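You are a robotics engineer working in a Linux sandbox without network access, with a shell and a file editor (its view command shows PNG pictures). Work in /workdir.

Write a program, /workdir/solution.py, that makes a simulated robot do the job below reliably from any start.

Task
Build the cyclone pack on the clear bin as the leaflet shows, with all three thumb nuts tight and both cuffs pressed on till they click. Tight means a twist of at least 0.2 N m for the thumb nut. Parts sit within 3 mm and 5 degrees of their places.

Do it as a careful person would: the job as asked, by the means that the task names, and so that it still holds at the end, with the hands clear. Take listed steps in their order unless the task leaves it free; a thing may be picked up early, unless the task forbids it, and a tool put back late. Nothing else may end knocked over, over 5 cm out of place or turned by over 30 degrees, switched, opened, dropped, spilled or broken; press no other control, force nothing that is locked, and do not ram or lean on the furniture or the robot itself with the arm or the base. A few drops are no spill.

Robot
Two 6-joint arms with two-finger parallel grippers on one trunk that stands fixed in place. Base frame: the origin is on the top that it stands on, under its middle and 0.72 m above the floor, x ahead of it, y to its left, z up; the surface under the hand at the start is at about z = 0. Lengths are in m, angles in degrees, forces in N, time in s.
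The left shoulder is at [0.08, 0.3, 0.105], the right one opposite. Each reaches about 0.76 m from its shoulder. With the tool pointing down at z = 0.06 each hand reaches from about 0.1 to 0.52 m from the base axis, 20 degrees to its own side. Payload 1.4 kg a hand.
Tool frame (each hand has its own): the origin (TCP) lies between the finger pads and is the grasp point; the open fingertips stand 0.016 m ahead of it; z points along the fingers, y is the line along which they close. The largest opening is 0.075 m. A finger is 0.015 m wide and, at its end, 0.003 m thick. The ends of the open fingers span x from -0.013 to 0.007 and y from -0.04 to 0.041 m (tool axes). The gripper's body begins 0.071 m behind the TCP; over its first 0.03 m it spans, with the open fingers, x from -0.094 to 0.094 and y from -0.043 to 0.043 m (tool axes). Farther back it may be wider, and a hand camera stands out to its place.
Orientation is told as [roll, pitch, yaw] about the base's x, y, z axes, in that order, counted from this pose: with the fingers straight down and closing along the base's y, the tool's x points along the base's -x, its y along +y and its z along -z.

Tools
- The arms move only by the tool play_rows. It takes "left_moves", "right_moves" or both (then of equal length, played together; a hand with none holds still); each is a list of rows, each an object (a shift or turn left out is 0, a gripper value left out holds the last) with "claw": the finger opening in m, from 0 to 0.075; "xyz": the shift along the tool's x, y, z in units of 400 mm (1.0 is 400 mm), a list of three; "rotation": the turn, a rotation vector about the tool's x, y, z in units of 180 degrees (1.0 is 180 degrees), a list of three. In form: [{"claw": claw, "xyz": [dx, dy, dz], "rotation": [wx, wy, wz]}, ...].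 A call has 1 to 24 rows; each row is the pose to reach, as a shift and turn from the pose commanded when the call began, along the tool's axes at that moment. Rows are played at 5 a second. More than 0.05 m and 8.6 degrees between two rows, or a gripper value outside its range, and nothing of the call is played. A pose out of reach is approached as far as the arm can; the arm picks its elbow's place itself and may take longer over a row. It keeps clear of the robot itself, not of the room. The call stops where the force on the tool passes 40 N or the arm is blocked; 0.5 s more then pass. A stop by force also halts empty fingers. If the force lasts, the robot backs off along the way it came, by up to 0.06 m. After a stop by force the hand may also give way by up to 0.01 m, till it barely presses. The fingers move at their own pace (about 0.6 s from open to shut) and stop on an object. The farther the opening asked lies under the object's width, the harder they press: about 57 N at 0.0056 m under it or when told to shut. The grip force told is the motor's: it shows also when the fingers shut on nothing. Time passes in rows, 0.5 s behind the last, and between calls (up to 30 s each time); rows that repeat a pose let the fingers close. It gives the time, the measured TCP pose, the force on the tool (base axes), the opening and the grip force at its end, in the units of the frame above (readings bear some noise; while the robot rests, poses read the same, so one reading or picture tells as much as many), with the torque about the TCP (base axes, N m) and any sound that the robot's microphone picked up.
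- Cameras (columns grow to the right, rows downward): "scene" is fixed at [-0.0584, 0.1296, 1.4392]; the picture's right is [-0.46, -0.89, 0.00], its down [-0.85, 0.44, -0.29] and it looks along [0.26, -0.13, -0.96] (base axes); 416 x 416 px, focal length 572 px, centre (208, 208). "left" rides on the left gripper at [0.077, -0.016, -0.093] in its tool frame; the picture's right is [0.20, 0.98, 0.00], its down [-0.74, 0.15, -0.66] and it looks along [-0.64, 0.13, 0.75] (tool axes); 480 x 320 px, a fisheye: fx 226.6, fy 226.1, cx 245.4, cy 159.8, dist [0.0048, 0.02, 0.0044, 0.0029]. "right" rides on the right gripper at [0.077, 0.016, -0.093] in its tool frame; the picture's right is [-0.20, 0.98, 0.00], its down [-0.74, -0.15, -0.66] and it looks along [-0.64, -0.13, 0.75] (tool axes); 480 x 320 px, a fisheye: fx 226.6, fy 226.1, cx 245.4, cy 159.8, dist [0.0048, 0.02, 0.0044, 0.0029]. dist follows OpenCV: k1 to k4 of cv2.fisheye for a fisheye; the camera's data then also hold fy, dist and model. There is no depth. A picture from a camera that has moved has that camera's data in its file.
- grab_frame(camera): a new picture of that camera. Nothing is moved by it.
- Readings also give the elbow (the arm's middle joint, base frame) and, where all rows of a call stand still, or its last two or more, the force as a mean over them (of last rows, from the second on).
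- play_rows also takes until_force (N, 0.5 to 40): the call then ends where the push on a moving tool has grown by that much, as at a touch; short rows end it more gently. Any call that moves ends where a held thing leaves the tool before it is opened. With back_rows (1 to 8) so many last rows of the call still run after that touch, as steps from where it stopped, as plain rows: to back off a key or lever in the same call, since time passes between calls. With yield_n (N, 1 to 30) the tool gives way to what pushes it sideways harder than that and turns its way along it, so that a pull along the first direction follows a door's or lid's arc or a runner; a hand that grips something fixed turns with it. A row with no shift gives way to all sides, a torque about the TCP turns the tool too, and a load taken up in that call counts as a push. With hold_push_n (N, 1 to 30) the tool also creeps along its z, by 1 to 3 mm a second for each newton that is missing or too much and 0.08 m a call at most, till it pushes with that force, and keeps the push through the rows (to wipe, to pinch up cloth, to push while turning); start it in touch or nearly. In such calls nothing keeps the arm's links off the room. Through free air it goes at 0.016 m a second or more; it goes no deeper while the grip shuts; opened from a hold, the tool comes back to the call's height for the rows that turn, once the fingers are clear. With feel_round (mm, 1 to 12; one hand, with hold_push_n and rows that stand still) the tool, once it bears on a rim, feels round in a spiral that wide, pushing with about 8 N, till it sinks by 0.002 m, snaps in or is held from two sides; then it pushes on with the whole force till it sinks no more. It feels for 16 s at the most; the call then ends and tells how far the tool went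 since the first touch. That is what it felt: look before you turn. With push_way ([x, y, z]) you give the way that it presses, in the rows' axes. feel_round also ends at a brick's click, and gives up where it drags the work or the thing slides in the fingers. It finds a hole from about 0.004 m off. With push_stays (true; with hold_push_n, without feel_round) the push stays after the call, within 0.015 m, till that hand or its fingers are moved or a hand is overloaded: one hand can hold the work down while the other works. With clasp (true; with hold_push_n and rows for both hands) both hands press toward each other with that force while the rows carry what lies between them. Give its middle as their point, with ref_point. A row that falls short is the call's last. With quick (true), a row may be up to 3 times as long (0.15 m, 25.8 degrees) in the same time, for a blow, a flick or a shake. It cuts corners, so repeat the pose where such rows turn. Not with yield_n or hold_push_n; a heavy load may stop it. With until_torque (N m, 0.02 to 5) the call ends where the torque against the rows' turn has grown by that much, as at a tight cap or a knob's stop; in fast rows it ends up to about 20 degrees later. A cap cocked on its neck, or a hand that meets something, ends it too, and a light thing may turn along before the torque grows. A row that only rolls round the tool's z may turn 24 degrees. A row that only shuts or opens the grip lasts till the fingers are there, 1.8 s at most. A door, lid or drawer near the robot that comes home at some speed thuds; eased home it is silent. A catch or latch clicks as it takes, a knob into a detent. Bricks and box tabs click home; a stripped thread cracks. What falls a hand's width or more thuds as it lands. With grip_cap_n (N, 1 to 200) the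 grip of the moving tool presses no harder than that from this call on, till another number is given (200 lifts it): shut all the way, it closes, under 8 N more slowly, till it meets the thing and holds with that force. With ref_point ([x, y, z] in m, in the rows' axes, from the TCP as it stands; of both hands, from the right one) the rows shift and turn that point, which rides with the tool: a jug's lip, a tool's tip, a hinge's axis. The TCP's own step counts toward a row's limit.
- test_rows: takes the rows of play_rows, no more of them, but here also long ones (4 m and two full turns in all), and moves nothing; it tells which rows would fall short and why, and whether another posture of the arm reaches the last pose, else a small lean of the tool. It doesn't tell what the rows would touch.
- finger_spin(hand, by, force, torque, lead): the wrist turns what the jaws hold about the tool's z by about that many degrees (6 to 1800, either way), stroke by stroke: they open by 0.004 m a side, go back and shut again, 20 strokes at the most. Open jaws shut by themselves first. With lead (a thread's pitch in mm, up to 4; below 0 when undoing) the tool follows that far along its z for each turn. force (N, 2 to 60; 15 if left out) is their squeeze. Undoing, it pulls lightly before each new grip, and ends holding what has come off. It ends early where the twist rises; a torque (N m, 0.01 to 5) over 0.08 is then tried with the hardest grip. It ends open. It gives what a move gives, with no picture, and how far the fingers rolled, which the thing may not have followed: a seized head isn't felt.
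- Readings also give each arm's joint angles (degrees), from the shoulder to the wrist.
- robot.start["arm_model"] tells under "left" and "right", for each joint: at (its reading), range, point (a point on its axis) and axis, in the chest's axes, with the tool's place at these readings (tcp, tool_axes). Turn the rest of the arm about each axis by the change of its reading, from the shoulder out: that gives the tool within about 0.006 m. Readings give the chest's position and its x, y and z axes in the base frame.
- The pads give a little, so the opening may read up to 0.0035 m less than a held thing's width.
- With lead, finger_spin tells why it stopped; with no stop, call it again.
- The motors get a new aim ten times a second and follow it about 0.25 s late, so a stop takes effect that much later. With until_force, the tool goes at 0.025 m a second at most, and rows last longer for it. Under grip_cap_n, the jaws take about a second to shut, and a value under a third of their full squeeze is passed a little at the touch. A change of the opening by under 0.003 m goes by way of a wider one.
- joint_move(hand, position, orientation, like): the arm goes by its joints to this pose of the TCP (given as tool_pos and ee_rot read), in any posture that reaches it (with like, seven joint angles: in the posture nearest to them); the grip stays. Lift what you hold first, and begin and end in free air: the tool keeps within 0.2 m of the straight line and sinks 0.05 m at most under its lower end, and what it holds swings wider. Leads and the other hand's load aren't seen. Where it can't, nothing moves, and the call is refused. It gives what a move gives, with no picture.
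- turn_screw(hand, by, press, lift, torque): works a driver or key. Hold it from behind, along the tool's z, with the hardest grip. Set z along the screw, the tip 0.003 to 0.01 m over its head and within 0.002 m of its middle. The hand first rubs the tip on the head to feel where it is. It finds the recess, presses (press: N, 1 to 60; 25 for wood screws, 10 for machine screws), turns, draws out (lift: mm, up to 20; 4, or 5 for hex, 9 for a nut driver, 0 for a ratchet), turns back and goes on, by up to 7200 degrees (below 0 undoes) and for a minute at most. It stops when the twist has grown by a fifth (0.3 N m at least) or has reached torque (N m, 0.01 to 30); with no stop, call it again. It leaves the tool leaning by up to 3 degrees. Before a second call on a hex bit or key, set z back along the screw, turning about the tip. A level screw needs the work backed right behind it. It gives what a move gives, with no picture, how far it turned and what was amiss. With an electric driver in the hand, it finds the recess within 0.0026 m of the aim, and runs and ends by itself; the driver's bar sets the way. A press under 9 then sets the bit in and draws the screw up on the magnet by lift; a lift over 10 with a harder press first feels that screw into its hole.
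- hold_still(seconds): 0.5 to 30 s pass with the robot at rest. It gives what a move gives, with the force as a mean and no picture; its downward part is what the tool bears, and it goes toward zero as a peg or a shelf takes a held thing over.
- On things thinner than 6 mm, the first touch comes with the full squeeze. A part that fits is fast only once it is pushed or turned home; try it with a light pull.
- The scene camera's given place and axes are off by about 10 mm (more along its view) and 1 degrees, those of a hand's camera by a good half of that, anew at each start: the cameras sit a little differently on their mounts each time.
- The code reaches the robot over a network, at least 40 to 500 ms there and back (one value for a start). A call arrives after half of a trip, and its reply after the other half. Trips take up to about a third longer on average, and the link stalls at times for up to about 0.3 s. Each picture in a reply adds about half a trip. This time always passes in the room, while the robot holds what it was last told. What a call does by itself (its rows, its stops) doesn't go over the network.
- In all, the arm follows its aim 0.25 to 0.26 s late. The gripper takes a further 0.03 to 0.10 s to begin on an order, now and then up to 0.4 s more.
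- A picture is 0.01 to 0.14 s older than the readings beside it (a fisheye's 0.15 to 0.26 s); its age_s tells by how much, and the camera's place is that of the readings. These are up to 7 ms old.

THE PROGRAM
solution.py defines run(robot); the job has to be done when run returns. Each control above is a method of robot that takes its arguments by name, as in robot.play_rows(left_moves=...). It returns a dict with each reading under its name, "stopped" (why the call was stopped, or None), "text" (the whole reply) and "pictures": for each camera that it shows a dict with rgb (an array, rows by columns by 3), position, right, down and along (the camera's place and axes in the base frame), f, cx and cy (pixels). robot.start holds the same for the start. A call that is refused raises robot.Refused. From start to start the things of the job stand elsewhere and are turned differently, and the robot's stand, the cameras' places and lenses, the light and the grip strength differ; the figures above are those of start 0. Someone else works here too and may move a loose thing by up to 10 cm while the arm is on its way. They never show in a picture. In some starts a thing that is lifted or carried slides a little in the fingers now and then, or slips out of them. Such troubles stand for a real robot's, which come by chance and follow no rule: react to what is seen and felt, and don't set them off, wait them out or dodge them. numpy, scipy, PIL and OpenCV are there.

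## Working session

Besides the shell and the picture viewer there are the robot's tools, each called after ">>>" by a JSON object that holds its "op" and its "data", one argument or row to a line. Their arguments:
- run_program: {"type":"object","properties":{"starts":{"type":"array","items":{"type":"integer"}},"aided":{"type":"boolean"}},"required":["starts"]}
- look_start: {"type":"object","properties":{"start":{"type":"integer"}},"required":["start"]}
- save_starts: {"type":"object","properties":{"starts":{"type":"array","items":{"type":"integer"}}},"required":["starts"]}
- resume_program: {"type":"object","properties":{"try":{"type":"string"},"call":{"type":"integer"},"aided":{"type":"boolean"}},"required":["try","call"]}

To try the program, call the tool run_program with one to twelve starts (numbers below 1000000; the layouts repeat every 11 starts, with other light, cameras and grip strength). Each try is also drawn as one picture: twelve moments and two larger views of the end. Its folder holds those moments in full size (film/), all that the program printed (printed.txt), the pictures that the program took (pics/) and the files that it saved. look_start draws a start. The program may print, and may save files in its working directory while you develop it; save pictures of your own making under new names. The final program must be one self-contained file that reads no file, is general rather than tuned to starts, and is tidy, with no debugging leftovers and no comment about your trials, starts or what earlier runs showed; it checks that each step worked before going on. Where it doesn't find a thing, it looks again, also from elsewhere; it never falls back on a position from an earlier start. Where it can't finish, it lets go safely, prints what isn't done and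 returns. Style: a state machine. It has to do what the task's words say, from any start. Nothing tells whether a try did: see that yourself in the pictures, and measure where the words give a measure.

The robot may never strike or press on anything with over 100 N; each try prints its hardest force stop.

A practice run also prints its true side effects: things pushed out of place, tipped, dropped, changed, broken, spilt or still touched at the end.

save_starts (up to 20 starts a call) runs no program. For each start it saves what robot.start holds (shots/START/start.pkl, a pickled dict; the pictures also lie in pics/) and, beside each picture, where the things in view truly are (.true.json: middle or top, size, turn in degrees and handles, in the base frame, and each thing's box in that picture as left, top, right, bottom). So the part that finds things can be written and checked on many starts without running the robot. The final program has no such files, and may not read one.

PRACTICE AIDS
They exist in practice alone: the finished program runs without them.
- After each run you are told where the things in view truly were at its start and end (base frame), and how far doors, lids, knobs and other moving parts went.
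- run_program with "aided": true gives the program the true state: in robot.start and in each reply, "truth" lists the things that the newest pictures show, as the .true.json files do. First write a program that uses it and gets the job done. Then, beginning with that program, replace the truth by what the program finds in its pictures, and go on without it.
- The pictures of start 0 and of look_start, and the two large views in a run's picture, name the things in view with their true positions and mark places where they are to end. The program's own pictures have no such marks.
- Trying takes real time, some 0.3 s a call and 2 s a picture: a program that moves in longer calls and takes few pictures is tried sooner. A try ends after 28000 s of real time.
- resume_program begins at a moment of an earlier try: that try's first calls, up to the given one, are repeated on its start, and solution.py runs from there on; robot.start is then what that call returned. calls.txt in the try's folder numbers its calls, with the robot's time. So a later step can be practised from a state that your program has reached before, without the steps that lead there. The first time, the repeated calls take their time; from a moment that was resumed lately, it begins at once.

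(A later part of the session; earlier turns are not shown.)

>>> {"op": "run_program", "data": {
  "starts": [1,2,3,4,5,6,7,8,9,10,11],
  "aided": true
}}

```text
start 1: the program ran to its end; ended at 1837 s after 995 calls; force stops 0; side effects: none; picture: runs/022_start1/film.png
truly, at the start (base frame, m): red dust tube middle [0.259, -0.048, 0.039], turned 137.0 degrees; mesh shroud middle [0.196, 0.1, 0.026], turned 84.0 degrees; black cone carrier middle [0.318, 0.277, 0.022], turned -90.0 degrees; purple cone middle [0.33, 0.147, 0.022], turned -44.0 degrees; purple cone middle [0.249, 0.028, 0.022], turned -55.0 degrees; purple cone middle [0.442, -0.149, 0.022], turned 79.0 degrees; purple cone middle [0.508, -0.246, 0.022], turned -80.0 degrees; purple cone middle [0.245, -0.319, 0.022], turned 25.0 degrees; purple cone middle [0.519, -0.199, 0.022], turned -142.0 degrees; orange gasket middle [0.474, 0.263, 0.008], turned -91.0 degrees; grey vortex plate middle [0.379, -0.266, 0.018], turned -88.0 degrees; white pleated filter middle [0.504, 0.052, 0.016], turned 94.0 degrees; blue foam sleeve middle [0.158, -0.005, 0.016], turned -45.0 degrees; purple filter lid middle [0.674, -0.255, 0.03], turned -38.0 degrees; thumb nut middle [0.268, 0.113, 0.008], turned -50.0 degrees; thumb nut middle [0.382, 0.146, 0.008], turned 36.0 degrees
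truly, at the end (base frame, m): mesh shroud middle [0.37, 0.0, 0.066], turned 55.0 degrees; black cone carrier middle [0.381, 0.0, 0.126], turned -90.0 degrees; purple cone middle [0.338, -0.018, 0.101], turned 111.0 degrees; orange gasket middle [0.381, 0.0, 0.131], turned -90.0 degrees; grey vortex plate middle [0.381, 0.0, 0.133], turned -90.0 degrees; purple filter lid middle [0.365, 0.01, 0.161], turned 30.0 degrees; thumb nut middle [0.202, 0.185, 0.008], turned 24.0 degrees; thumb nut middle [0.335, -0.061, 0.144], turned -117.0 degrees; thumb nut middle [0.44, 0.0, 0.144], turned -1.0 degrees; yellow outlet cuff middle [0.512, -0.113, 0.014], turned 102.0 degrees; green inlet cuff middle [0.289, 0.0, 0.08], turned 123.0 degrees; grey battery cover middle [0.258, -0.457, 0.011], turned -90.0 degrees; white side brush middle [0.353, -0.467, 0.007], turned -90.0 degrees; orange t-shirt middle [0.115, 0.534, 0.026]; blue battery pack middle [0.245, -0.567, 0.017], turned -90.0 degrees; orange drive module middle [0.345, -0.572, 0.03], turned -90.0 degrees
Done: red dust tube.
Done: green inlet cuff.
Done: mesh shroud.
Done: black cone carrier.
Done: purple cone.
Done: purple cone.
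Done: purple cone.
Done: purple cone.
Done: purple cone.
Done: purple cone.
Done: orange gasket.
The grey vortex plate sticks 10 mm above its seat.
Done: grey vortex plate.
Done: white pleated filter.
Done: blue foam sleeve.
Done: purple filter lid.
The nut took a twist of 0.52 N m.
Done: thumb nut.
The nut took a twist of 0.45 N m.
Done: thumb nut.
The thumb nut sticks 7 mm above its seat.
Setback: the fingers did not get hold of the nut on its stud.
Setback: the fingers did not get hold of the nut on its stud.
Setback: the fingers did not get hold of the nut on its stud.
Setback: the fingers did not get hold of the nut on its stud.
Setback: the fingers did not get hold of the nut on its stud.
Setback: the fingers did not get hold of the nut on its stud.
Setback: the fingers did not get hold of the nut on its stud.
Setback: the fingers did not get hold of the nut on its stud.
Setback: the fingers did not get hold of the nut on its stud.
Setback: the fingers did not get hold of the nut on its stud.
Setback: the fingers did not get hold of the nut on its stud.
Setback: the fingers did not get hold of the nut on its stud.
Setback: the fingers did not get hold of the nut on its stud.
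Setback: the fingers did not get hold of the nut on its stud.
Setback: the fingers did not get hold of the nut on its stud.
Not done: thumb nut, yellow outlet cuff.

start 2: the program ran to its end; ended at 2314 s after 1043 calls; force stops 0; side effects: none; picture: runs/022_start2/film.png
truly, at the start (base frame, m): red dust tube middle [0.22, -0.069, 0.039], turned -139.0 degrees; mesh shroud middle [0.475, 0.122, 0.026], turned 90.0 degrees; black cone carrier middle [0.219, 0.235, 0.022], turned 145.0 degrees; purple cone middle [0.132, -0.254, 0.022], turned 113.0 degrees; purple cone middle [0.237, 0.035, 0.022], turned 166.0 degrees; purple cone middle [0.161, 0.07, 0.022], turned -155.0 degrees; purple cone middle [0.315, -0.253, 0.022], turned 170.0 degrees; purple cone middle [0.144, -0.095, 0.022], turned -68.0 degrees; purple cone middle [0.261, -0.308, 0.022], turned 111.0 degrees; orange gasket middle [0.431, 0.342, 0.008], turned -169.0 degrees; grey vortex plate middle [0.426, -0.277, 0.018], turned -92.0 degrees; white pleated filter middle [0.235, -0.244, 0.016], turned 26.0 degrees; blue foam sleeve middle [0.5, -0.046, 0.016], turned -135.0 degrees; purple filter lid middle [0.59, -0.239, 0.03], turned -7.0 degrees; thumb nut middle [0.351, -0.101, 0.008], turned 53.0 degrees; thumb nut middle [0.502, 0.052, 0.008], turned -93.0 degrees
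truly, at the end (base frame, m): black cone carrier middle [0.365, -0.01, 0.125], turned 150.0 degrees; orange gasket middle [0.365, -0.01, 0.131], turned 150.0 degrees; grey vortex plate middle [0.382, 0.0, 0.133], turned -90.0 degrees; purple filter lid middle [0.364, 0.009, 0.161], turned 30.0 degrees; thumb nut middle [0.335, -0.061, 0.144], turned -50.0 degrees; thumb nut middle [0.44, 0.0, 0.144], turned -113.0 degrees; thumb nut middle [0.335, 0.061, 0.144], turned 132.0 degrees; yellow outlet cuff middle [0.369, -0.001, 0.195], turned 11.0 degrees; green inlet cuff middle [0.289, 0.0, 0.08], turned -160.0 degrees; grey battery cover middle [0.258, -0.457, 0.011], turned -90.0 degrees; white side brush middle [0.353, -0.467, 0.007], turned -90.0 degrees; orange t-shirt middle [0.115, 0.534, 0.026]; blue battery pack middle [0.245, -0.567, 0.017], turned -90.0 degrees; orange drive module middle [0.345, -0.572, 0.03], turned -90.0 degrees; purple main brush middle [0.43, -0.502, 0.02], turned -90.0 degrees; yellow brush guard middle [0.51, -0.497, 0.014], turned -90.0 degrees
Done: red dust tube.
Done: green inlet cuff.
Done: mesh shroud.
Setback: the black cone carrier is not where it was.
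Done: black cone carrier.
Done: purple cone.
Done: purple cone.
Done: purple cone.
Done: purple cone.
Done: purple cone.
Set the purple cone down at a handier spot.
Done: purple cone.
The orange gasket sticks 2 mm above its seat.
Done: orange gasket.
Done: grey vortex plate.
Done: white pleated filter.
Done: blue foam sleeve.
Done: purple filter lid.
The nut took a twist of 0.54 N m.
Done: thumb nut.
The nut took a twist of 0.58 N m.
Done: thumb nut.
Set the thumb nut down at a handier spot.
The nut took a twist of 0.56 N m.
Done: thumb nut.
Done: yellow outlet cuff.
The cyclone pack is built.

start 3: the program ran to its end; ended at 1713 s after 998 calls; force stops 0; side effects: none; picture: runs/022_start3/film.png
truly, at the start (base frame, m): red dust tube middle [0.162, 0.144, 0.039], turned 137.0 degrees; mesh shroud middle [0.128, -0.087, 0.026], turned 125.0 degrees; black cone carrier middle [0.289, 0.282, 0.022], turned -76.0 degrees; purple cone middle [0.192, -0.218, 0.022], turned -130.0 degrees; purple cone middle [0.499, 0.126, 0.022], turned -86.0 degrees; purple cone middle [0.35, 0.147, 0.022], turned 44.0 degrees; purple cone middle [0.359, 0.087, 0.022], turned 16.0 degrees; purple cone middle [0.248, 0.046, 0.022], turned -156.0 degrees; purple cone middle [0.45, 0.123, 0.022], turned -42.0 degrees; orange gasket middle [0.474, 0.253, 0.008], turned -95.0 degrees; grey vortex plate middle [0.435, -0.264, 0.018], turned -90.0 degrees; white pleated filter middle [0.308, -0.273, 0.016], turned -43.0 degrees; blue foam sleeve middle [0.401, -0.139, 0.016], turned -107.0 degrees; purple filter lid middle [0.623, -0.277, 0.03], turned -23.0 degrees; thumb nut middle [0.278, 0.115, 0.008], turned 106.0 degrees; thumb nut middle [0.514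, -0.032, 0.008], turned -17.0 degrees
truly, at the end (base frame, m): red dust tube middle [0.37, 0.001, 0.053], turned 110.0 degrees; mesh shroud middle [0.37, 0.0, 0.066], turned 155.0 degrees; black cone carrier middle [0.381, 0.0, 0.126], turned -90.0 degrees; purple cone middle [0.37, 0.037, 0.101], turned 14.0 degrees; purple cone middle [0.338, 0.019, 0.101], turned -156.0 degrees; purple cone middle [0.338, -0.02, 0.101], turned -69.0 degrees; orange gasket middle [0.381, 0.0, 0.131], turned -90.0 degrees; grey vortex plate middle [0.381, 0.0, 0.133], turned -90.0 degrees; purple filter lid middle [0.365, 0.01, 0.161], turned 30.0 degrees; thumb nut middle [0.335, -0.061, 0.144], turned 40.0 degrees; thumb nut middle [0.148, 0.44, 0.012], turned -6.0 degrees; yellow outlet cuff middle [0.172, -0.308, 0.014], turned -76.0 degrees; green inlet cuff middle [0.289, 0.0, 0.08], turned 74.0 degrees; grey battery cover middle [0.258, -0.457, 0.011], turned -90.0 degrees; white side brush middle [0.353, -0.467, 0.007], turned -90.0 degrees; orange t-shirt middle [0.114, 0.534, 0.026]
Done: red dust tube.
Done: green inlet cuff.
Done: mesh shroud.
Done: black cone carrier.
Done: purple cone.
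Done: purple cone.
Done: purple cone.
Done: purple cone.
Done: purple cone.
Done: purple cone.
Done: orange gasket.
Done: grey vortex plate.
Done: white pleated filter.
Done: blue foam sleeve.
Setback: the purple filter lid slipped out of the fingers.
Done: purple filter lid.
The nut took a twist of 0.49 N m.
Done: thumb nut.
The nut took a twist of 0.48 N m.
Done: thumb nut.
Setback: the fingers did not get hold of the nut on its stud.
Setback: the fingers did not get hold of the nut on its stud.
Setback: the fingers did not get hold of the nut on its stud.
Setback: the fingers did not get hold of the nut on its stud.
Setback: the fingers did not get hold of the nut on its stud.
Setback: the fingers did not get hold of the nut on its stud.
Setback: the fingers did not get hold of the nut on its stud.
Setback: the fingers did not get hold of the nut on its stud.
Setback: the fingers did not get hold of the nut on its stud.
Setback: the fingers did not get hold of the nut on its stud.
Setback: the fingers did not get hold of the nut on its stud.
Setback: the fingers did not get hold of the nut on its stud.
Setback: the fingers did not get hold of the nut on its stud.
Setback: the fingers did not get hold of the nut on its stud.
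Setback: the fingers did not get hold of the nut on its stud.
Not done: thumb nut, yellow outlet cuff.

start 4: the program ran to its end; ended at 1270 s after 769 calls; force stops 0; side effects: none; picture: runs/022_start4/film.png
truly, at the start (base frame, m): red dust tube middle [0.21, 0.024, 0.039], turned -12.0 degrees; mesh shroud middle [0.37, 0.128, 0.026], turned -69.0 degrees; black cone carrier middle [0.278, 0.324, 0.022], turned 1.0 degrees; purple cone middle [0.111, 0.154, 0.022], turned -33.0 degrees; purple cone middle [0.069, -0.087, 0.022], turned 117.0 degrees; purple cone middle [0.17, -0.278, 0.022], turned 25.0 degrees; purple cone middle [0.246, 0.1, 0.022], turned 137.0 degrees; purple cone middle [0.143, -0.07, 0.022], turned 92.0 degrees; purple cone middle [0.041, -0.159, 0.022], turned -43.0 degrees; orange gasket middle [0.465, 0.263, 0.008], turned -3.0 degrees; grey vortex plate middle [0.398, -0.246, 0.018], turned -89.0 degrees; white pleated filter middle [0.265, 0.21, 0.016], turned -138.0 degrees; blue foam sleeve middle [0.4, -0.128, 0.016], turned -168.0 degrees; purple filter lid middle [0.631, -0.265, 0.03], turned 179.0 degrees; thumb nut middle [0.495, 0.055, 0.008], turned 126.0 degrees; thumb nut middle [0.526, -0.108, 0.008], turned -15.0 degrees
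truly, at the end (base frame, m): red dust tube middle [0.37, 0.0, 0.053], turned 4.0 degrees; mesh shroud middle [0.371, 0.0, 0.066], turned -81.0 degrees; black cone carrier middle [0.381, 0.0, 0.126], turned -90.0 degrees; purple cone middle [0.338, -0.019, 0.101], turned 117.0 degrees; orange gasket middle [0.381, 0.0, 0.131], turned -90.0 degrees; grey vortex plate middle [0.381, 0.0, 0.133], turned -90.0 degrees; purple filter lid middle [0.381, 0.0, 0.161], turned -90.0 degrees; thumb nut middle [0.56, -0.183, 0.008], turned 60.0 degrees; yellow outlet cuff middle [0.146, -0.018, 0.014], turned -177.0 degrees; green inlet cuff middle [0.289, 0.0, 0.08], turned -120.0 degrees; grey battery cover middle [0.258, -0.457, 0.011], turned -90.0 degrees; white side brush middle [0.353, -0.467, 0.007], turned -90.0 degrees; orange t-shirt middle [0.115, 0.534, 0.026]; blue battery pack middle [0.245, -0.567, 0.017], turned -90.0 degrees; orange drive module middle [0.345, -0.572, 0.03], turned -90.0 degrees; purple main brush middle [0.43, -0.502, 0.02], turned -90.0 degrees
Done: red dust tube.
The green inlet cuff sticks 8 mm above its seat.
Done: green inlet cuff.
Setback: the mesh shroud is not where it was.
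Done: mesh shroud.
Done: black cone carrier.
Done: purple cone.
Done: purple cone.
Done: purple cone.
Setback: the purple cone is not where it was.
Done: purple cone.
Done: purple cone.
Set the purple cone down at a handier spot.
Done: purple cone.
Done: orange gasket.
Done: grey vortex plate.
Done: white pleated filter.
Done: blue foam sleeve.
Done: purple filter lid.
Setback: the fingers did not get hold of the nut on its stud.
Setback: the fingers did not get hold of the nut on its stud.
Setback: the fingers did not get hold of the nut on its stud.
Setback: the fingers did not get hold of the nut on its stud.
Setback: the fingers did not get hold of the nut on its stud.
Setback: the fingers did not get hold of the nut on its stud.
Setback: the fingers did not get hold of the nut on its stud.
Setback: the fingers did not get hold of the nut on its stud.
Setback: the fingers did not get hold of the nut on its stud.
Setback: the fingers did not get hold of the nut on its stud.
Setback: the fingers did not get hold of the nut on its stud.
Setback: the fingers did not get hold of the nut on its stud.
Setback: the fingers did not get hold of the nut on its stud.
Setback: the fingers did not get hold of the nut on its stud.
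Setback: the fingers did not get hold of the nut on its stud.
Not done: thumb nut, thumb nut, thumb nut, yellow outlet cuff.

start 5: the program ran to its end; ended at 1542 s after 895 calls; force stops 0; side effects: none; picture: runs/022_start5/film.png
truly, at the start (base frame, m): red dust tube middle [0.212, 0.108, 0.039], turned 66.0 degrees; mesh shroud middle [0.333, 0.15, 0.026], turned -91.0 degrees; black cone carrier middle [0.26, 0.296, 0.022], turned -58.0 degrees; purple cone middle [0.276, 0.041, 0.022], turned 177.0 degrees; purple cone middle [0.081, -0.055, 0.022], turned -167.0 degrees; purple cone middle [0.114, -0.104, 0.022], turned -161.0 degrees; purple cone middle [0.489, 0.013, 0.022], turned 10.0 degrees; purple cone middle [0.342, -0.341, 0.022], turned 120.0 degrees; purple cone middle [0.487, -0.107, 0.022], turned -117.0 degrees; orange gasket middle [0.462, 0.213, 0.008], turned -86.0 degrees; grey vortex plate middle [0.382, -0.235, 0.018], turned -94.0 degrees; white pleated filter middle [0.396, -0.119, 0.016], turned -94.0 degrees; blue foam sleeve middle [0.212, -0.055, 0.016], turned -127.0 degrees; purple filter lid middle [0.598, -0.256, 0.03], turned -165.0 degrees; thumb nut middle [0.517, -0.054, 0.008], turned 103.0 degrees; thumb nut middle [0.33, -0.12, 0.008], turned -120.0 degrees
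truly, at the end (base frame, m): red dust tube middle [0.37, 0.0, 0.053], turned 54.0 degrees; mesh shroud middle [0.37, -0.001, 0.066], turned -120.0 degrees; black cone carrier middle [0.365, -0.01, 0.126], turned 150.0 degrees; purple cone middle [0.191, 0.085, 0.01], turned 77.0 degrees; purple cone middle [0.404, 0.019, 0.101], turned 88.0 degrees; purple cone middle [0.338, 0.019, 0.101], turned -115.0 degrees; purple cone middle [0.371, 0.037, 0.101], turned 41.0 degrees; purple cone middle [0.372, -0.038, 0.101], turned -164.0 degrees; purple cone middle [0.338, -0.018, 0.101], turned -103.0 degrees; orange gasket middle [0.462, 0.213, 0.008], turned -86.0 degrees; grey vortex plate middle [0.382, -0.235, 0.018], turned -94.0 degrees; white pleated filter middle [0.396, -0.119, 0.016], turned -94.0 degrees; blue foam sleeve middle [0.212, -0.055, 0.016], turned -127.0 degrees; purple filter lid middle [0.598, -0.256, 0.03], turned -165.0 degrees; thumb nut middle [0.517, -0.054, 0.008], turned 103.0 degrees; thumb nut middle [0.33, -0.12, 0.008], turned -120.0 degrees
Done: red dust tube.
Done: green inlet cuff.
Setback: the orange gasket is not where it was.
Done: mesh shroud.
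Done: black cone carrier.
Done: purple cone.
Done: purple cone.
Done: purple cone.
Setback: the purple cone slipped out of the fingers.
Done: purple cone.
Done: purple cone.
Setback: the purple cone is not where it was.
Setback: the purple cone is not to be seen.
Setback: the purple cone is not to be seen.
Setback: the purple cone is not to be seen.
Not done: purple cone, orange gasket, grey vortex plate, white pleated filter, blue foam sleeve, purple filter lid, thumb nut, thumb nut, thumb nut, yellow outlet cuff.

start 6: the program ran to its end; ended at 2390 s after 1052 calls; force stops 0; side effects: none; picture: runs/022_start6/film.png
truly, at the start (base frame, m): red dust tube middle [0.272, 0.125, 0.039], turned -179.0 degrees; mesh shroud middle [0.441, 0.103, 0.026], turned 28.0 degrees; black cone carrier middle [0.213, 0.271, 0.022], turned 98.0 degrees; purple cone middle [0.185, 0.076, 0.022], turned 14.0 degrees; purple cone middle [0.238, 0.067, 0.022], turned -53.0 degrees; purple cone middle [0.22, -0.052, 0.022], turned -159.0 degrees; purple cone middle [0.227, 0.011, 0.022], turned -126.0 degrees; purple cone middle [0.218, -0.305, 0.022], turned 176.0 degrees; purple cone middle [0.107, -0.152, 0.022], turned 47.0 degrees; orange gasket middle [0.463, 0.246, 0.008], turned -100.0 degrees; grey vortex plate middle [0.398, -0.235, 0.018], turned -99.0 degrees; white pleated filter middle [0.48, -0.11, 0.016], turned -93.0 degrees; blue foam sleeve middle [0.506, -0.025, 0.016], turned -151.0 degrees; purple filter lid middle [0.587, -0.247, 0.03], turned -163.0 degrees; thumb nut middle [0.126, 0.082, 0.008], turned -76.0 degrees; thumb nut middle [0.523, 0.07, 0.008], turned 79.0 degrees
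truly, at the end (base frame, m): black cone carrier middle [0.365, 0.01, 0.125], turned 30.0 degrees; purple cone middle [0.338, 0.018, 0.101], turned -158.0 degrees; orange gasket middle [0.381, 0.0, 0.131], turned -90.0 degrees; grey vortex plate middle [0.381, 0.0, 0.133], turned -89.0 degrees; purple filter lid middle [0.381, 0.001, 0.161], turned -90.0 degrees; thumb nut middle [0.335, -0.061, 0.144], turned -163.0 degrees; thumb nut middle [0.44, 0.0, 0.144], turned 25.0 degrees; thumb nut middle [0.335, 0.061, 0.144], turned 177.0 degrees; yellow outlet cuff middle [0.37, 0.001, 0.195], turned -107.0 degrees; green inlet cuff middle [0.289, 0.0, 0.08], turned -175.0 degrees; grey battery cover middle [0.258, -0.457, 0.011], turned -90.0 degrees; white side brush middle [0.353, -0.467, 0.007], turned -90.0 degrees; blue battery pack middle [0.245, -0.567, 0.017], turned -90.0 degrees; orange t-shirt middle [0.115, 0.534, 0.026]; orange drive module middle [0.345, -0.572, 0.03], turned -90.0 degrees; purple main brush middle [0.43, -0.502, 0.02], turned -90.0 degrees
Done: red dust tube.
Setback: the green inlet cuff is not where it was.
Done: green inlet cuff.
Done: mesh shroud.
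Done: black cone carrier.
Done: purple cone.
Done: purple cone.
Done: purple cone.
Done: purple cone.
Done: purple cone.
Done: purple cone.
Done: orange gasket.
The grey vortex plate sticks 11 mm above its seat.
Done: grey vortex plate.
Done: white pleated filter.
Set the blue foam sleeve down at a handier spot.
Done: blue foam sleeve.
Done: purple filter lid.
The thumb nut sticks 8 mm above its seat.
The nut took a twist of 0.46 N m.
Done: thumb nut.
The thumb nut sticks 8 mm above its seat.
The nut took a twist of 0.46 N m.
Done: thumb nut.
The nut took a twist of 0.47 N m.
Done: thumb nut.
Done: yellow outlet cuff.
The cyclone pack is built.

start 7: the program ran to its end; ended at 1280 s after 717 calls; force stops 0; side effects: none; picture: runs/022_start7/film.png
truly, at the start (base frame, m): red dust tube middle [0.332, 0.13, 0.039], turned 93.0 degrees; mesh shroud middle [0.471, -0.123, 0.026], turned -9.0 degrees; black cone carrier middle [0.26, 0.253, 0.022], turned -174.0 degrees; purple cone middle [0.139, 0.028, 0.022], turned -161.0 degrees; purple cone middle [0.172, 0.137, 0.022], turned -143.0 degrees; purple cone middle [0.183, -0.025, 0.022], turned -155.0 degrees; purple cone middle [0.497, -0.048, 0.022], turned 169.0 degrees; purple cone middle [0.271, 0.12, 0.022], turned -52.0 degrees; purple cone middle [0.204, -0.18, 0.022], turned 89.0 degrees; orange gasket middle [0.459, 0.294, 0.008], turned -160.0 degrees; grey vortex plate middle [0.416, -0.262, 0.018], turned 95.0 degrees; white pleated filter middle [0.191, -0.263, 0.016], turned 24.0 degrees; blue foam sleeve middle [0.104, -0.046, 0.016], turned 56.0 degrees; purple filter lid middle [0.601, -0.271, 0.03], turned -90.0 degrees; thumb nut middle [0.393, -0.136, 0.008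], turned -142.0 degrees; thumb nut middle [0.493, 0.003, 0.008], turned -130.0 degrees
truly, at the end (base frame, m): red dust tube middle [0.369, 0.0, 0.053], turned 75.0 degrees; mesh shroud middle [0.369, -0.001, 0.066], turned 20.0 degrees; black cone carrier middle [0.365, -0.009, 0.126], turned 150.0 degrees; purple cone middle [0.338, 0.019, 0.101], turned 167.0 degrees; purple cone middle [0.404, 0.019, 0.101], turned -173.0 degrees; purple cone middle [0.404, -0.018, 0.101], turned -155.0 degrees; purple cone middle [0.528, 0.022, 0.01], turned -32.0 degrees; purple cone middle [0.371, -0.037, 0.101], turned -53.0 degrees; purple cone middle [0.339, -0.018, 0.101], turned 134.0 degrees; orange gasket middle [0.459, 0.294, 0.008], turned -160.0 degrees; grey vortex plate middle [0.416, -0.262, 0.018], turned 95.0 degrees; white pleated filter middle [0.191, -0.263, 0.016], turned 24.0 degrees; blue foam sleeve middle [0.104, -0.046, 0.016], turned 56.0 degrees; purple filter lid middle [0.601, -0.271, 0.03], turned -90.0 degrees; thumb nut middle [0.393, -0.136, 0.008], turned -142.0 degrees; thumb nut middle [0.492, 0.004, 0.008], turned -130.0 degrees
Done: red dust tube.
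Done: green inlet cuff.
Done: mesh shroud.
Done: black cone carrier.
Done: purple cone.
Done: purple cone.
Done: purple cone.
Done: purple cone.
Setback: the purple cone is not where it was.
Done: purple cone.
Setback: the purple cone is not where it was.
Setback: the purple cone is not to be seen.
Setback: the purple cone is not to be seen.
Setback: the purple cone is not to be seen.
Not done: purple cone, orange gasket, grey vortex plate, white pleated filter, blue foam sleeve, purple filter lid, thumb nut, thumb nut, thumb nut, yellow outlet cuff.

start 8: the program ran to its end; ended at 1575 s after 823 calls; force stops 0; side effects: none; picture: runs/022_start8/film.png
truly, at the start (base frame, m): red dust tube middle [0.296, 0.146, 0.039], turned 73.0 degrees; mesh shroud middle [0.364, -0.121, 0.026], turned -91.0 degrees; black cone carrier middle [0.27, 0.267, 0.022], turned 171.0 degrees; purple cone middle [0.279, -0.316, 0.022], turned 123.0 degrees; purple cone middle [0.516, 0.095, 0.022], turned 62.0 degrees; purple cone middle [0.447, 0.135, 0.022], turned 82.0 degrees; purple cone middle [0.236, -0.008, 0.022], turned -139.0 degrees; purple cone middle [0.193, -0.114, 0.022], turned 167.0 degrees; purple cone middle [0.514, -0.036, 0.022], turned -61.0 degrees; orange gasket middle [0.46, 0.263, 0.008], turned -90.0 degrees; grey vortex plate middle [0.398, -0.272, 0.018], turned -178.0 degrees; white pleated filter middle [0.115, 0.05, 0.016], turned 45.0 degrees; blue foam sleeve middle [0.443, -0.147, 0.016], turned -83.0 degrees; purple filter lid middle [0.58, -0.255, 0.03], turned 163.0 degrees; thumb nut middle [0.398, 0.109, 0.008], turned -178.0 degrees; thumb nut middle [0.225, 0.084, 0.008], turned 141.0 degrees
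truly, at the end (base frame, m): red dust tube middle [0.371, 0.0, 0.053], turned 58.0 degrees; mesh shroud middle [0.37, 0.0, 0.066], turned -167.0 degrees; black cone carrier middle [0.365, 0.009, 0.126], turned 30.0 degrees; purple cone middle [0.338, -0.019, 0.101], turned -161.0 degrees; purple cone middle [0.338, 0.018, 0.101], turned 51.0 degrees; purple cone middle [0.37, 0.038, 0.101], turned -95.0 degrees; purple cone middle [0.371, -0.038, 0.101], turned -148.0 degrees; purple cone middle [0.404, 0.019, 0.101], turned -46.0 degrees; orange gasket middle [0.381, -0.001, 0.131], turned -90.0 degrees; grey vortex plate middle [0.381, 0.0, 0.133], turned -90.0 degrees; blue foam sleeve middle [0.37, 0.0, 0.147], turned -67.0 degrees; purple filter lid middle [0.364, -0.01, 0.161], turned 150.0 degrees; thumb nut middle [0.398, 0.109, 0.008], turned -178.0 degrees; thumb nut middle [0.509, -0.138, 0.008], turned 147.0 degrees; thumb nut middle [0.44, 0.0, 0.144], turned 101.0 degrees; yellow outlet cuff middle [0.096, -0.071, 0.014], turned -21.0 degrees
Done: red dust tube.
Done: green inlet cuff.
Done: mesh shroud.
Done: black cone carrier.
Done: purple cone.
Done: purple cone.
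Done: purple cone.
Done: purple cone.
Done: purple cone.
Done: purple cone.
Done: orange gasket.
Done: grey vortex plate.
Done: white pleated filter.
Done: blue foam sleeve.
Done: purple filter lid.
The nut took a twist of 0.55 N m.
Done: thumb nut.
Setback: the fingers did not get hold of the nut on its stud.
Setback: the fingers did not get hold of the nut on its stud.
Setback: the fingers did not get hold of the nut on its stud.
Setback: the fingers did not get hold of the nut on its stud.
Setback: the fingers did not get hold of the nut on its stud.
Setback: the fingers did not get hold of the nut on its stud.
Setback: the fingers did not get hold of the nut on its stud.
Setback: the fingers did not get hold of the nut on its stud.
Setback: the fingers did not get hold of the nut on its stud.
Setback: the fingers did not get hold of the nut on its stud.
Setback: the fingers did not get hold of the nut on its stud.
Setback: the fingers did not get hold of the nut on its stud.
Setback: the fingers did not get hold of the nut on its stud.
Setback: the fingers did not get hold of the nut on its stud.
Setback: the fingers did not get hold of the nut on its stud.
Not done: thumb nut, thumb nut, yellow outlet cuff.

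start 9: the program ran to its end; ended at 309 s after 163 calls; force stops 0; side effects: cy inlet is still touched; picture: runs/022_start9/film.png
truly, at the start (base frame, m): red dust tube middle [0.113, 0.075, 0.039], turned 95.0 degrees; mesh shroud middle [0.276, 0.152, 0.026], turned 149.0 degrees; black cone carrier middle [0.207, 0.28, 0.022], turned 94.0 degrees; purple cone middle [0.203, 0.146, 0.022], turned -7.0 degrees; purple cone middle [0.228, -0.071, 0.022], turned 174.0 degrees; purple cone middle [0.52, -0.209, 0.022], turned 84.0 degrees; purple cone middle [0.518, -0.261, 0.022], turned -175.0 degrees; purple cone middle [0.188, 0.027, 0.022], turned 10.0 degrees; purple cone middle [0.181, -0.149, 0.022], turned 50.0 degrees; orange gasket middle [0.42, 0.28, 0.008], turned 25.0 degrees; grey vortex plate middle [0.416, -0.245, 0.018], turned -90.0 degrees; white pleated filter middle [0.353, -0.125, 0.016], turned 161.0 degrees; blue foam sleeve middle [0.457, -0.123, 0.016], turned -81.0 degrees; purple filter lid middle [0.637, -0.262, 0.03], turned -110.0 degrees; thumb nut middle [0.248, 0.037, 0.008], turned -127.0 degrees; thumb nut middle [0.486, 0.029, 0.008], turned -9.0 degrees
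truly, at the end (base frame, m): red dust tube middle [0.371, 0.0, 0.053], turned 50.0 degrees; mesh shroud middle [0.276, 0.152, 0.026], turned 149.0 degrees; black cone carrier middle [0.207, 0.28, 0.022], turned 94.0 degrees; purple cone middle [0.203, 0.146, 0.022], turned -7.0 degrees; purple cone middle [0.228, -0.071, 0.022], turned 174.0 degrees; purple cone middle [0.52, -0.209, 0.022], turned 84.0 degrees; purple cone middle [0.518, -0.261, 0.022], turned -175.0 degrees; purple cone middle [0.188, 0.027, 0.022], turned 10.0 degrees; purple cone middle [0.181, -0.149, 0.022], turned 50.0 degrees; orange gasket middle [0.42, 0.28, 0.008], turned 25.0 degrees; grey vortex plate middle [0.416, -0.245, 0.018], turned -90.0 degrees; white pleated filter middle [0.353, -0.125, 0.016], turned 161.0 degrees; blue foam sleeve middle [0.457, -0.123, 0.016], turned -81.0 degrees; purple filter lid middle [0.637, -0.262, 0.03], turned -110.0 degrees; thumb nut middle [0.248, 0.037, 0.008], turned -127.0 degrees; thumb nut middle [0.486, 0.029, 0.008], turned -9.0 degrees
Done: red dust tube.
Setback: the way is barred for the green inlet cuff.
Setback: the way is barred for the green inlet cuff.
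Setback: the way is barred for the green inlet cuff.
Setback: the way is barred for the green inlet cuff.
Setback: the way is barred for the green inlet cuff.
Setback: the way is barred for the green inlet cuff.
Setback: the way is barred for the green inlet cuff.
Setback: the way is barred for the green inlet cuff.
Setback: the way is barred for the green inlet cuff.
Setback: the way is barred for the green inlet cuff.
Setback: the way is barred for the green inlet cuff.
Setback: the way is barred for the green inlet cuff.
Setback: the way is barred for the green inlet cuff.
Setback: the way is barred for the green inlet cuff.
Setback: the way is barred for the green inlet cuff.
Not done: green inlet cuff, mesh shroud, black cone carrier, purple cone, purple cone, purple cone, purple cone, purple cone, purple cone, orange gasket, grey vortex plate, white pleated filter, blue foam sleeve, purple filter lid, thumb nut, thumb nut, thumb nut, yellow outlet cuff.

start 10: the program ran to its end; ended at 2157 s after 1089 calls; force stops 0; side effects: none; picture: runs/022_start10/film.png
truly, at the start (base frame, m): red dust tube middle [0.474, 0.218, 0.039], turned -118.0 degrees; mesh shroud middle [0.287, 0.142, 0.026], turned 161.0 degrees; black cone carrier middle [0.318, 0.267, 0.022], turned -85.0 degrees; purple cone middle [0.528, -0.05, 0.022], turned -138.0 degrees; purple cone middle [0.461, -0.12, 0.022], turned 136.0 degrees; purple cone middle [0.481, -0.344, 0.022], turned -4.0 degrees; purple cone middle [0.395, 0.141, 0.022], turned -92.0 degrees; orange gasket middle [0.479, 0.335, 0.008], turned 0.0 degrees; grey vortex plate middle [0.417, -0.236, 0.018], turned -90.0 degrees; white pleated filter middle [0.182, -0.081, 0.016], turned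 99.0 degrees; blue foam sleeve middle [0.178, 0.044, 0.016], turned 118.0 degrees; purple filter lid middle [0.607, -0.243, 0.03], turned 41.0 degrees; thumb nut middle [0.106, 0.051, 0.008], turned 101.0 degrees; thumb nut middle [0.484, 0.053, 0.008], turned 162.0 degrees; thumb nut middle [0.209, 0.15, 0.008], turned -146.0 degrees; yellow outlet cuff middle [0.227, -0.316, 0.014], turned -8.0 degrees
truly, at the end (base frame, m): red dust tube middle [0.37, 0.001, 0.053], turned -156.0 degrees; mesh shroud middle [0.37, 0.001, 0.066], turned 146.0 degrees; black cone carrier middle [0.382, 0.0, 0.125], turned -90.0 degrees; purple cone middle [0.339, -0.019, 0.101], turned 152.0 degrees; orange gasket middle [0.382, 0.0, 0.131], turned -90.0 degrees; grey vortex plate middle [0.382, 0.0, 0.133], turned -90.0 degrees; purple filter lid middle [0.365, 0.01, 0.161], turned 30.0 degrees; thumb nut middle [0.335, 0.061, 0.144], turned 100.0 degrees; thumb nut middle [0.335, -0.061, 0.144], turned 135.0 degrees; yellow outlet cuff middle [0.371, 0.0, 0.195], turned 82.0 degrees; green inlet cuff middle [0.289, 0.0, 0.08], turned 112.0 degrees; grey battery cover middle [0.258, -0.457, 0.011], turned -90.0 degrees; white side brush middle [0.353, -0.467, 0.007], turned -90.0 degrees; orange t-shirt middle [0.115, 0.534, 0.026]; blue battery pack middle [0.245, -0.567, 0.017], turned -90.0 degrees; orange drive module middle [0.345, -0.572, 0.03], turned -90.0 degrees
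Done: red dust tube.
Done: green inlet cuff.
Done: mesh shroud.
Done: black cone carrier.
Done: purple cone.
Done: purple cone.
Done: purple cone.
Done: purple cone.
Done: purple cone.
Setback: the fingers did not get hold of the purple cone.
Set the purple cone down at a handier spot.
Done: purple cone.
Done: orange gasket.
Done: grey vortex plate.
Done: white pleated filter.
Done: blue foam sleeve.
Setback: the purple filter lid slipped out of the fingers.
Done: purple filter lid.
The nut took a twist of 0.51 N m.
Done: thumb nut.
The nut took a twist of 0.51 N m.
Done: thumb nut.
The nut took a twist of 0.58 N m.
Done: thumb nut.
Done: yellow outlet cuff.
The cyclone pack is built.

start 11: the program ran to its end; ended at 2238 s after 1063 calls; force stops 0; side effects: none; picture: runs/022_start11/film.png
truly, at the start (base frame, m): mesh shroud middle [0.147, 0.116, 0.026], turned 93.0 degrees; black cone carrier middle [0.256, 0.241, 0.022], turned -174.0 degrees; purple cone middle [0.373, -0.118, 0.022], turned 17.0 degrees; purple cone middle [0.243, -0.34, 0.022], turned 123.0 degrees; purple cone middle [0.189, -0.209, 0.022], turned 9.0 degrees; purple cone middle [0.237, -0.285, 0.022], turned 178.0 degrees; purple cone middle [0.487, -0.354, 0.022], turned -19.0 degrees; orange gasket middle [0.476, 0.255, 0.008], turned -90.0 degrees; grey vortex plate middle [0.416, -0.245, 0.018], turned -90.0 degrees; white pleated filter middle [0.15, -0.078, 0.016], turned 153.0 degrees; blue foam sleeve middle [0.131, 0.013, 0.016], turned 73.0 degrees; purple filter lid middle [0.571, -0.216, 0.03], turned 86.0 degrees; thumb nut middle [0.334, 0.092, 0.008], turned 107.0 degrees; thumb nut middle [0.53, -0.003, 0.008], turned -124.0 degrees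; thumb nut middle [0.366, 0.244, 0.008], turned -178.0 degrees; white side brush middle [0.353, -0.467, 0.007], turned -90.0 degrees
truly, at the end (base frame, m): red dust tube middle [0.37, -0.001, 0.053], turned -70.0 degrees; mesh shroud middle [0.369, 0.0, 0.066], turned 63.0 degrees; black cone carrier middle [0.365, -0.01, 0.125], turned 150.0 degrees; purple cone middle [0.404, 0.02, 0.101], turned 31.0 degrees; purple cone middle [0.339, -0.018, 0.101], turned -132.0 degrees; purple cone middle [0.371, 0.039, 0.101], turned 53.0 degrees; purple cone middle [0.371, -0.037, 0.101], turned -79.0 degrees; purple cone middle [0.339, 0.019, 0.101], turned 25.0 degrees; orange gasket middle [0.382, 0.0, 0.131], turned -90.0 degrees; grey vortex plate middle [0.381, 0.0, 0.133], turned -90.0 degrees; purple filter lid middle [0.364, -0.01, 0.161], turned 150.0 degrees; thumb nut middle [0.44, 0.0, 0.144], turned 79.0 degrees; thumb nut middle [0.335, -0.061, 0.144], turned -143.0 degrees; thumb nut middle [0.335, 0.061, 0.144], turned 79.0 degrees; yellow outlet cuff middle [0.369, -0.001, 0.195], turned 45.0 degrees; green inlet cuff middle [0.289, 0.0, 0.08], turned -24.0 degrees
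Done: red dust tube.
Done: green inlet cuff.
Done: mesh shroud.
Done: black cone carrier.
Done: purple cone.
Done: purple cone.
Done: purple cone.
Done: purple cone.
Done: purple cone.
Set the purple cone down at a handier spot.
Done: purple cone.
Done: orange gasket.
Done: grey vortex plate.
Done: white pleated filter.
Done: blue foam sleeve.
Done: purple filter lid.
The nut took a twist of 0.61 N m.
Done: thumb nut.
Set the thumb nut down at a handier spot.
The nut took a twist of 0.47 N m.
Done: thumb nut.
Set the thumb nut down at a handier spot.
The thumb nut sticks 8 mm above its seat.
The thumb nut sticks 8 mm above its seat.
The nut took a twist of 0.51 N m.
Done: thumb nut.
Done: yellow outlet cuff.
The cyclone pack is built.
```

```bash
cd /workdir; for n in 1 3 4 8; do echo "--- $n"; f=runs/022_start$n/log.txt; l=$(grep -n "did not get hold of the nut" $f | head -1 | cut -d: -f1); s=$(head -$l $f | grep -n "== choose" | tail -1 | cut -d: -f1); sed -n "$s,${l}p" $f | grep -v "== \(pick\|carry\|insert\)" | cut -c1-170 | awk '/sweep/{n++; if(n>3) next} {print}'; done
```

```text
--- 1
[848 1598] == choose thumb nut cpu 185 MB 235
[850 1608]    approach True 76 left tilt 20 cost 0.47 room [42.  9.] aside [0. 0. 0.] at [ 86.3 107.2   0. ]
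[851 1608]    fit pick/fit nut q 0.8 49 [ 0.3 -1.4 -0.1  0.   0.   0. ]
[854 1613]    settle True [ 0.5 -1.2  1.6] [ 0.1 -0.2 -0.2] [0.  0.  0.1]
[855 1614]    grip 0.0 F[-0.2  0.1  0.5] M[-0.02 -0.02 -0.01] o0.0229
[857 1616]    held thumb nut q 0.76 [ 0.6 -0.   0.1 -0.   0.1  0. ] SLID 0.82 [ 1.5  0.2 -0.5 -0.  -0.6 -0.2] o 0.0229
[860 1622]    held thumb nut q 0.67 [ 0.1  0.2  0.2  0.  -0.1  0.1] o 0.0229
[860 1622]    fit pack_shift nut q 0.46 746 [-0.4  0.4  1.1 -0.  -0.  -0. ]
[863 1626]    settle True [0.8 0.2 0.5] [0.5 0.4 1. ] [0.2 0.7 0.6] [0.3 0.1 0.6] [-0.1 -0.1  0.3]
[864 1628]      step [ 0.5 -0.8  7.6 -0.2 -0.1  0.3] [ 3.3 -2.6  1.4]
[865 1629]      step [ 3.8 -4.1  7.6 -1.4 -1.5  0.2] [-1.5  1.8  0. ]
[866 1630]      step [ 3.8 -4.2  7.4 -1.6 -1.7  0.3] [ 0.5 -1.1  5.2]
[867 1632]    lowered 7.4 [ 4.4 -3.6  7.9 -1.7 -1.8  0.3] F[ 2.  -2.3  2.3] M[0.08 0.05 0.02] o0.0228
[867 1632] PRINT The thumb nut sticks 7 mm above its seat.
[869 1633]    held thumb nut q 0.69 [ 0.1 -0.  -0.2  0.  -0.2 -0. ] alt 0.75 [ 0.5  0.  -0.6  0.  -1.   0.3] o 0.0228
[869 1633]    fit pack_shift nut q 0.47 746 [-0.5  0.4  0.9 -0.  -0.1  0. ]
[871 1637]    settle True [-0.2  1.  -0.5] [0.2 0.6 0.8] [ 0.2  0.  -0. ] [ 0.   0.  -0.1]
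[872 1638]      step [ 0.   0.2  7.8  0.2  0.3 -0.1] [ 1.2 -0.7  1.9]
[873 1639]      step [ 0.1  0.1  7.3 -0.2 -0.2 -0.1] [ 0.4 -0.1  4.2]
[874 1640]      step [ 0.3 -0.1  7.  -0.6 -0.7 -0.1] [0.3 0.6 5.2]
[875 1642]    lowered 7.0 [ 0.3 -0.1  7.6 -0.7 -0.8 -0.1] F[1.3 0.2 2.1] M[0.04 0.04 0.05] o0.0228
[875 1642] == release thumb nut cpu 191 MB 235
[876 1643]    text: ['heard: thud']
[876 1643]    grip 0.032 F[ 0.1 -0.2  0.4] M[0.   0.01 0.  ] o0.0321
[878 1644]    fit pack_shift nut q 0.49 752 [-0.7  0.1  1.1  0.  -0.1 -0. ]
[878 1644]    fit release nut q 0.12 49 [-0.3  0.2 -1.5 -0.2 -0.5  0. ]
[878 1644] == screw thumb nut cpu 192 MB 235
[881 1652]    fit pack_shift nut q 0.37 469 [-0.9 -1.2  0.7 -0.2  0.   0.1]
[885 1659] PRINT Setback: the fingers did not get hold of the nut on its stud.
--- 3
[858 1506] == choose thumb nut cpu 211 MB 238
[860 1514]    approach True 23 left tilt 26 cost 1.34 room [5.7 9.4] aside [0. 0. 0.] at [523.5 -23.5   0. ]
[861 1514]    fit pick/fit nut q 0.69 49 [ 0.1 -0.  -0.1  0.   0.   0. ]
[866 1521]    settle False [-1.4 -0.8 -1.2] [-0.3 -1.1  0.7] [-0.5 -0.3 -2.6] [ 0.8 -0.9  3.7] [-0.1 -0.3 -0. ]
[869 1525]    settle True [ 0.8 -0.9  3.7] [-1.1  0.4 -2.6] [ 1.  -0.9  3.9] [-0.3  0.1 -0.2] [0.2 0.2 0. ]
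[870 1526]    grip 0.0 F[ 0.6 -0.6  1. ] M[0.   0.01 0.  ] o0.0243
[872 1528]    held thumb nut q 0.6 [ 0.9 -0.2  0.8 -0.  -0.5 -0. ] SLID 0.73 [ 3.7  0.  -0.5 -0.1 -1.8 -0.1] o 0.0243
[876 1537]    held thumb nut q 0.4 [0.  0.6 0.7 0.  0.  0.6] SLID 0.55 [-1.2  0.4  1.3 -0.1  0.4  8.9] o 0.0243
[876 1537]    fit pack_shift lid q 0.42 798 [ 0.1  0.9  1.5  0.1  0.  -0.1]
[881 1546]    settle False [-0.7  0.5  3.5] [ 0.4 -0.7  0.9] [-0.7 -1.5 -0.9] [-0.  -0.5 -0.9] [0.5 0.5 0.3] [0.5 1.3 0.4] [ 0.1 -0.1 -0.1]
[882 1547]      step [ 0.7  1.   8.4 -0.1 -0.1  0.1] [ 0.8 -0.2  0.6]
[883 1548]      step [ 1.3  0.4  7.5 -0.7 -0.9  0.2] [ 0.6 -0.4  3.5]
[884 1549]      step [ 1.1 -0.3  7.3 -0.9 -1.1  0.1] [ 1.2 -1.7  6.4]
[885 1550]    lowered 7.3 [ 1.2 -0.4  7.6 -1.2 -1.4  0.1] F[-0.5  1.  -0.7] M[ 0.04  0.05 -0.05] o0.0243
[885 1550] == release thumb nut cpu 217 MB 238
[886 1551]    text: ['heard: thud']
[886 1551]    grip 0.032 F[0.8 0.1 0.1] M[0.04 0.02 0.01] o0.0325
[888 1552]    fit pack_shift lid q 0.43 781 [-0.3  0.6  1.2  0.1  0.  -0.1]
[888 1552]    fit release nut q 0.12 50 [ 0.2 -0.1  0.6  0.3 -0.2 -0. ]
[888 1552] == screw thumb nut cpu 218 MB 238
[891 1559]    fit pack_shift lid q 0.38 588 [ 0.1 -0.5  0.8 -0.1  0.1  0.1]
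[895 1566] PRINT Setback: the fingers did not get hold of the nut on its stud.
--- 4
[612 1048] == choose thumb nut cpu 214 MB 239
[614 1058]    approach True 22 right tilt 32 cost 1.04 room [12.3  9. ] aside [0. 0. 0.] at [ 521.6 -106.6    0. ]
[615 1058]    fit pick/fit nut q 0.67 49 [ 1.4  0.2 -0.   0.   0.   0. ]
[619 1065]    settle True [1.3 1.9 2.9] [-0.1  0.9  0.2] [-0.8 -0.3 -1.1] [-0.3  0.  -0. ]
[620 1066]    grip 0.0 F[ 0.7  0.3 -0.3] M[-0.04  0.01  0.01] o0.0236
[622 1068]    held thumb nut q 0.58 [ 0.7  0.1  0.8 -0.  -1.2  0. ] SLID 0.65 [ 2.8 -0.1 -0.1 -0.1 -2.4 -0.9] o 0.0236
[625 1074]    held thumb nut q 0.55 [-0.   0.1 -0.1 -0.1 -0.1  0. ] o 0.0236
[625 1074]    fit pack_shift cone q 0.45 119 [-0.7 -0.9  1.2  0.  -0.1  0. ]
[628 1078]    settle True [0.6 1.1 1.9] [-0.4  0.2 -2.6] [-0.6  0.1 -1.8] [-0.2  0.4  1.3] [ 0.2 -0.3  0.1]
[629 1080]      step [ 0.4  0.8 11.   0.3 -0.4  0.1] [4.6 4.6 2.3]
[630 1081]      step [ 1.1  1.4  7.4  0.5 -0.7  0. ] [2.4 3.2 4.5]
[631 1082]      step [ 1.4  1.5  7.4  0.8 -1.   0. ] [1.3 1.1 4.1]
[632 1083]      step [ 1.6  1.8  7.   1.2 -1.4  0.1] [-0.7 -0.7  3.8]
[633 1084]    lowered 7.0 [ 1.8  1.8  7.9  1.4 -1.6  0. ] F[2.3 2.2 0.7] M[-0.01 -0.03  0.01] o0.0233
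[633 1084] == release thumb nut cpu 221 MB 239
[634 1086]    grip 0.032 F[-0.2 -1.2 -1.4] M[ 0.01 -0.01 -0.01] o0.0327
[636 1087]    fit pack_shift cone q 0.45 113 [-1.4 -0.6  1.2  0.  -0.1 -0. ]
[636 1087]    fit release nut q 0.17 31 [ 0.  -0.2 -2.8  0.9  0.8  0. ]
[636 1087] == screw thumb nut cpu 221 MB 239
[641 1097]    fit pack_shift cone q 0.44 118 [-1.4 -1.6  1.3  0.  -0.   0. ]
[646 1105] PRINT Setback: the fingers did not get hold of the nut on its stud.
--- 8
[683 1330] == choose thumb nut cpu 160 MB 239
[685 1338]    approach True 128 right tilt 20 cost 0.35 room [34.4  9. ] aside [0. 0. 0.] at [231.8  82.1   0. ]
[686 1338]    fit pick/fit nut q 0.71 49 [ 0.2  0.5 -0.1  0.   0.   0. ]
[689 1344]    settle True [ 1.4 -0.4  2.8] [0.8 0.1 1.4] [ 0.3 -0.   0. ]
[690 1345]    grip 0.0 F[-0.1  0.3  0.4] M[0.01 0.02 0.01] o0.0228
[692 1348]    held thumb nut q 0.56 [ 0.9 -0.3  1.  -0.  -0.3  0. ] SLID 0.63 [ 1.9 -0.4  0.4 -0.  -0.8  0.4] o 0.0228
[695 1354]    held thumb nut q 0.7 [ 0.2 -0.  -0.4 -0.   0.3  0. ] SLID 0.78 [ 1.8 -0.1 -1.5  0.  -1.1 -1.5] o 0.0228
[695 1354]    fit pack_shift nut q 0.44 735 [-0.9 -0.2  0.7 -0.  -0.1  0. ]
[699 1361]    settle True [0.7 2.3 4. ] [1.2 0.8 0.7] [ 0.4 -0.4 -1.5] [-0.8 -0.9 -1. ] [-0.  -0.3 -0.6] [-0.   0.2  0.1]
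[700 1362]      step [ 0.3 -0.1  7.4 -0.1  0.3  0.1] [-0.8  1.2  2.1]
[701 1364]      step [ 0.8  0.4  7.1  0.6 -0.5  0.1] [1.7 2.1 7. ]
[702 1365]      step [ 0.9  0.5  6.9  0.8 -0.8  0.1] [-0.2  0.2  6.4]
[703 1366]    lowered 6.9 [ 0.9  0.6  7.2  0.9 -0.9  0.1] F[-1.7 -0.7 -1. ] M[0.03 0.   0.03] o0.0228
[703 1366] == release thumb nut cpu 165 MB 239
[704 1369]    grip 0.032 F[-0.2 -0.4  0.7] M[0.01 0.01 0.01] o0.0317
[706 1370]    fit pack_shift nut q 0.44 723 [-0.3 -0.5  0.7 -0.  -0.1 -0. ]
[706 1370]    fit release nut q 0.13 49 [ 0.7 -0.3 -1.8  0.2  0.2  0. ]
[706 1370] == screw thumb nut cpu 165 MB 239
[709 1378]    fit pack_shift nut q 0.39 760 [ 0.2 -0.1  0.6  0.1 -0.2  0. ]
[715 1388] PRINT Setback: the fingers did not get hold of the nut on its stud.
```

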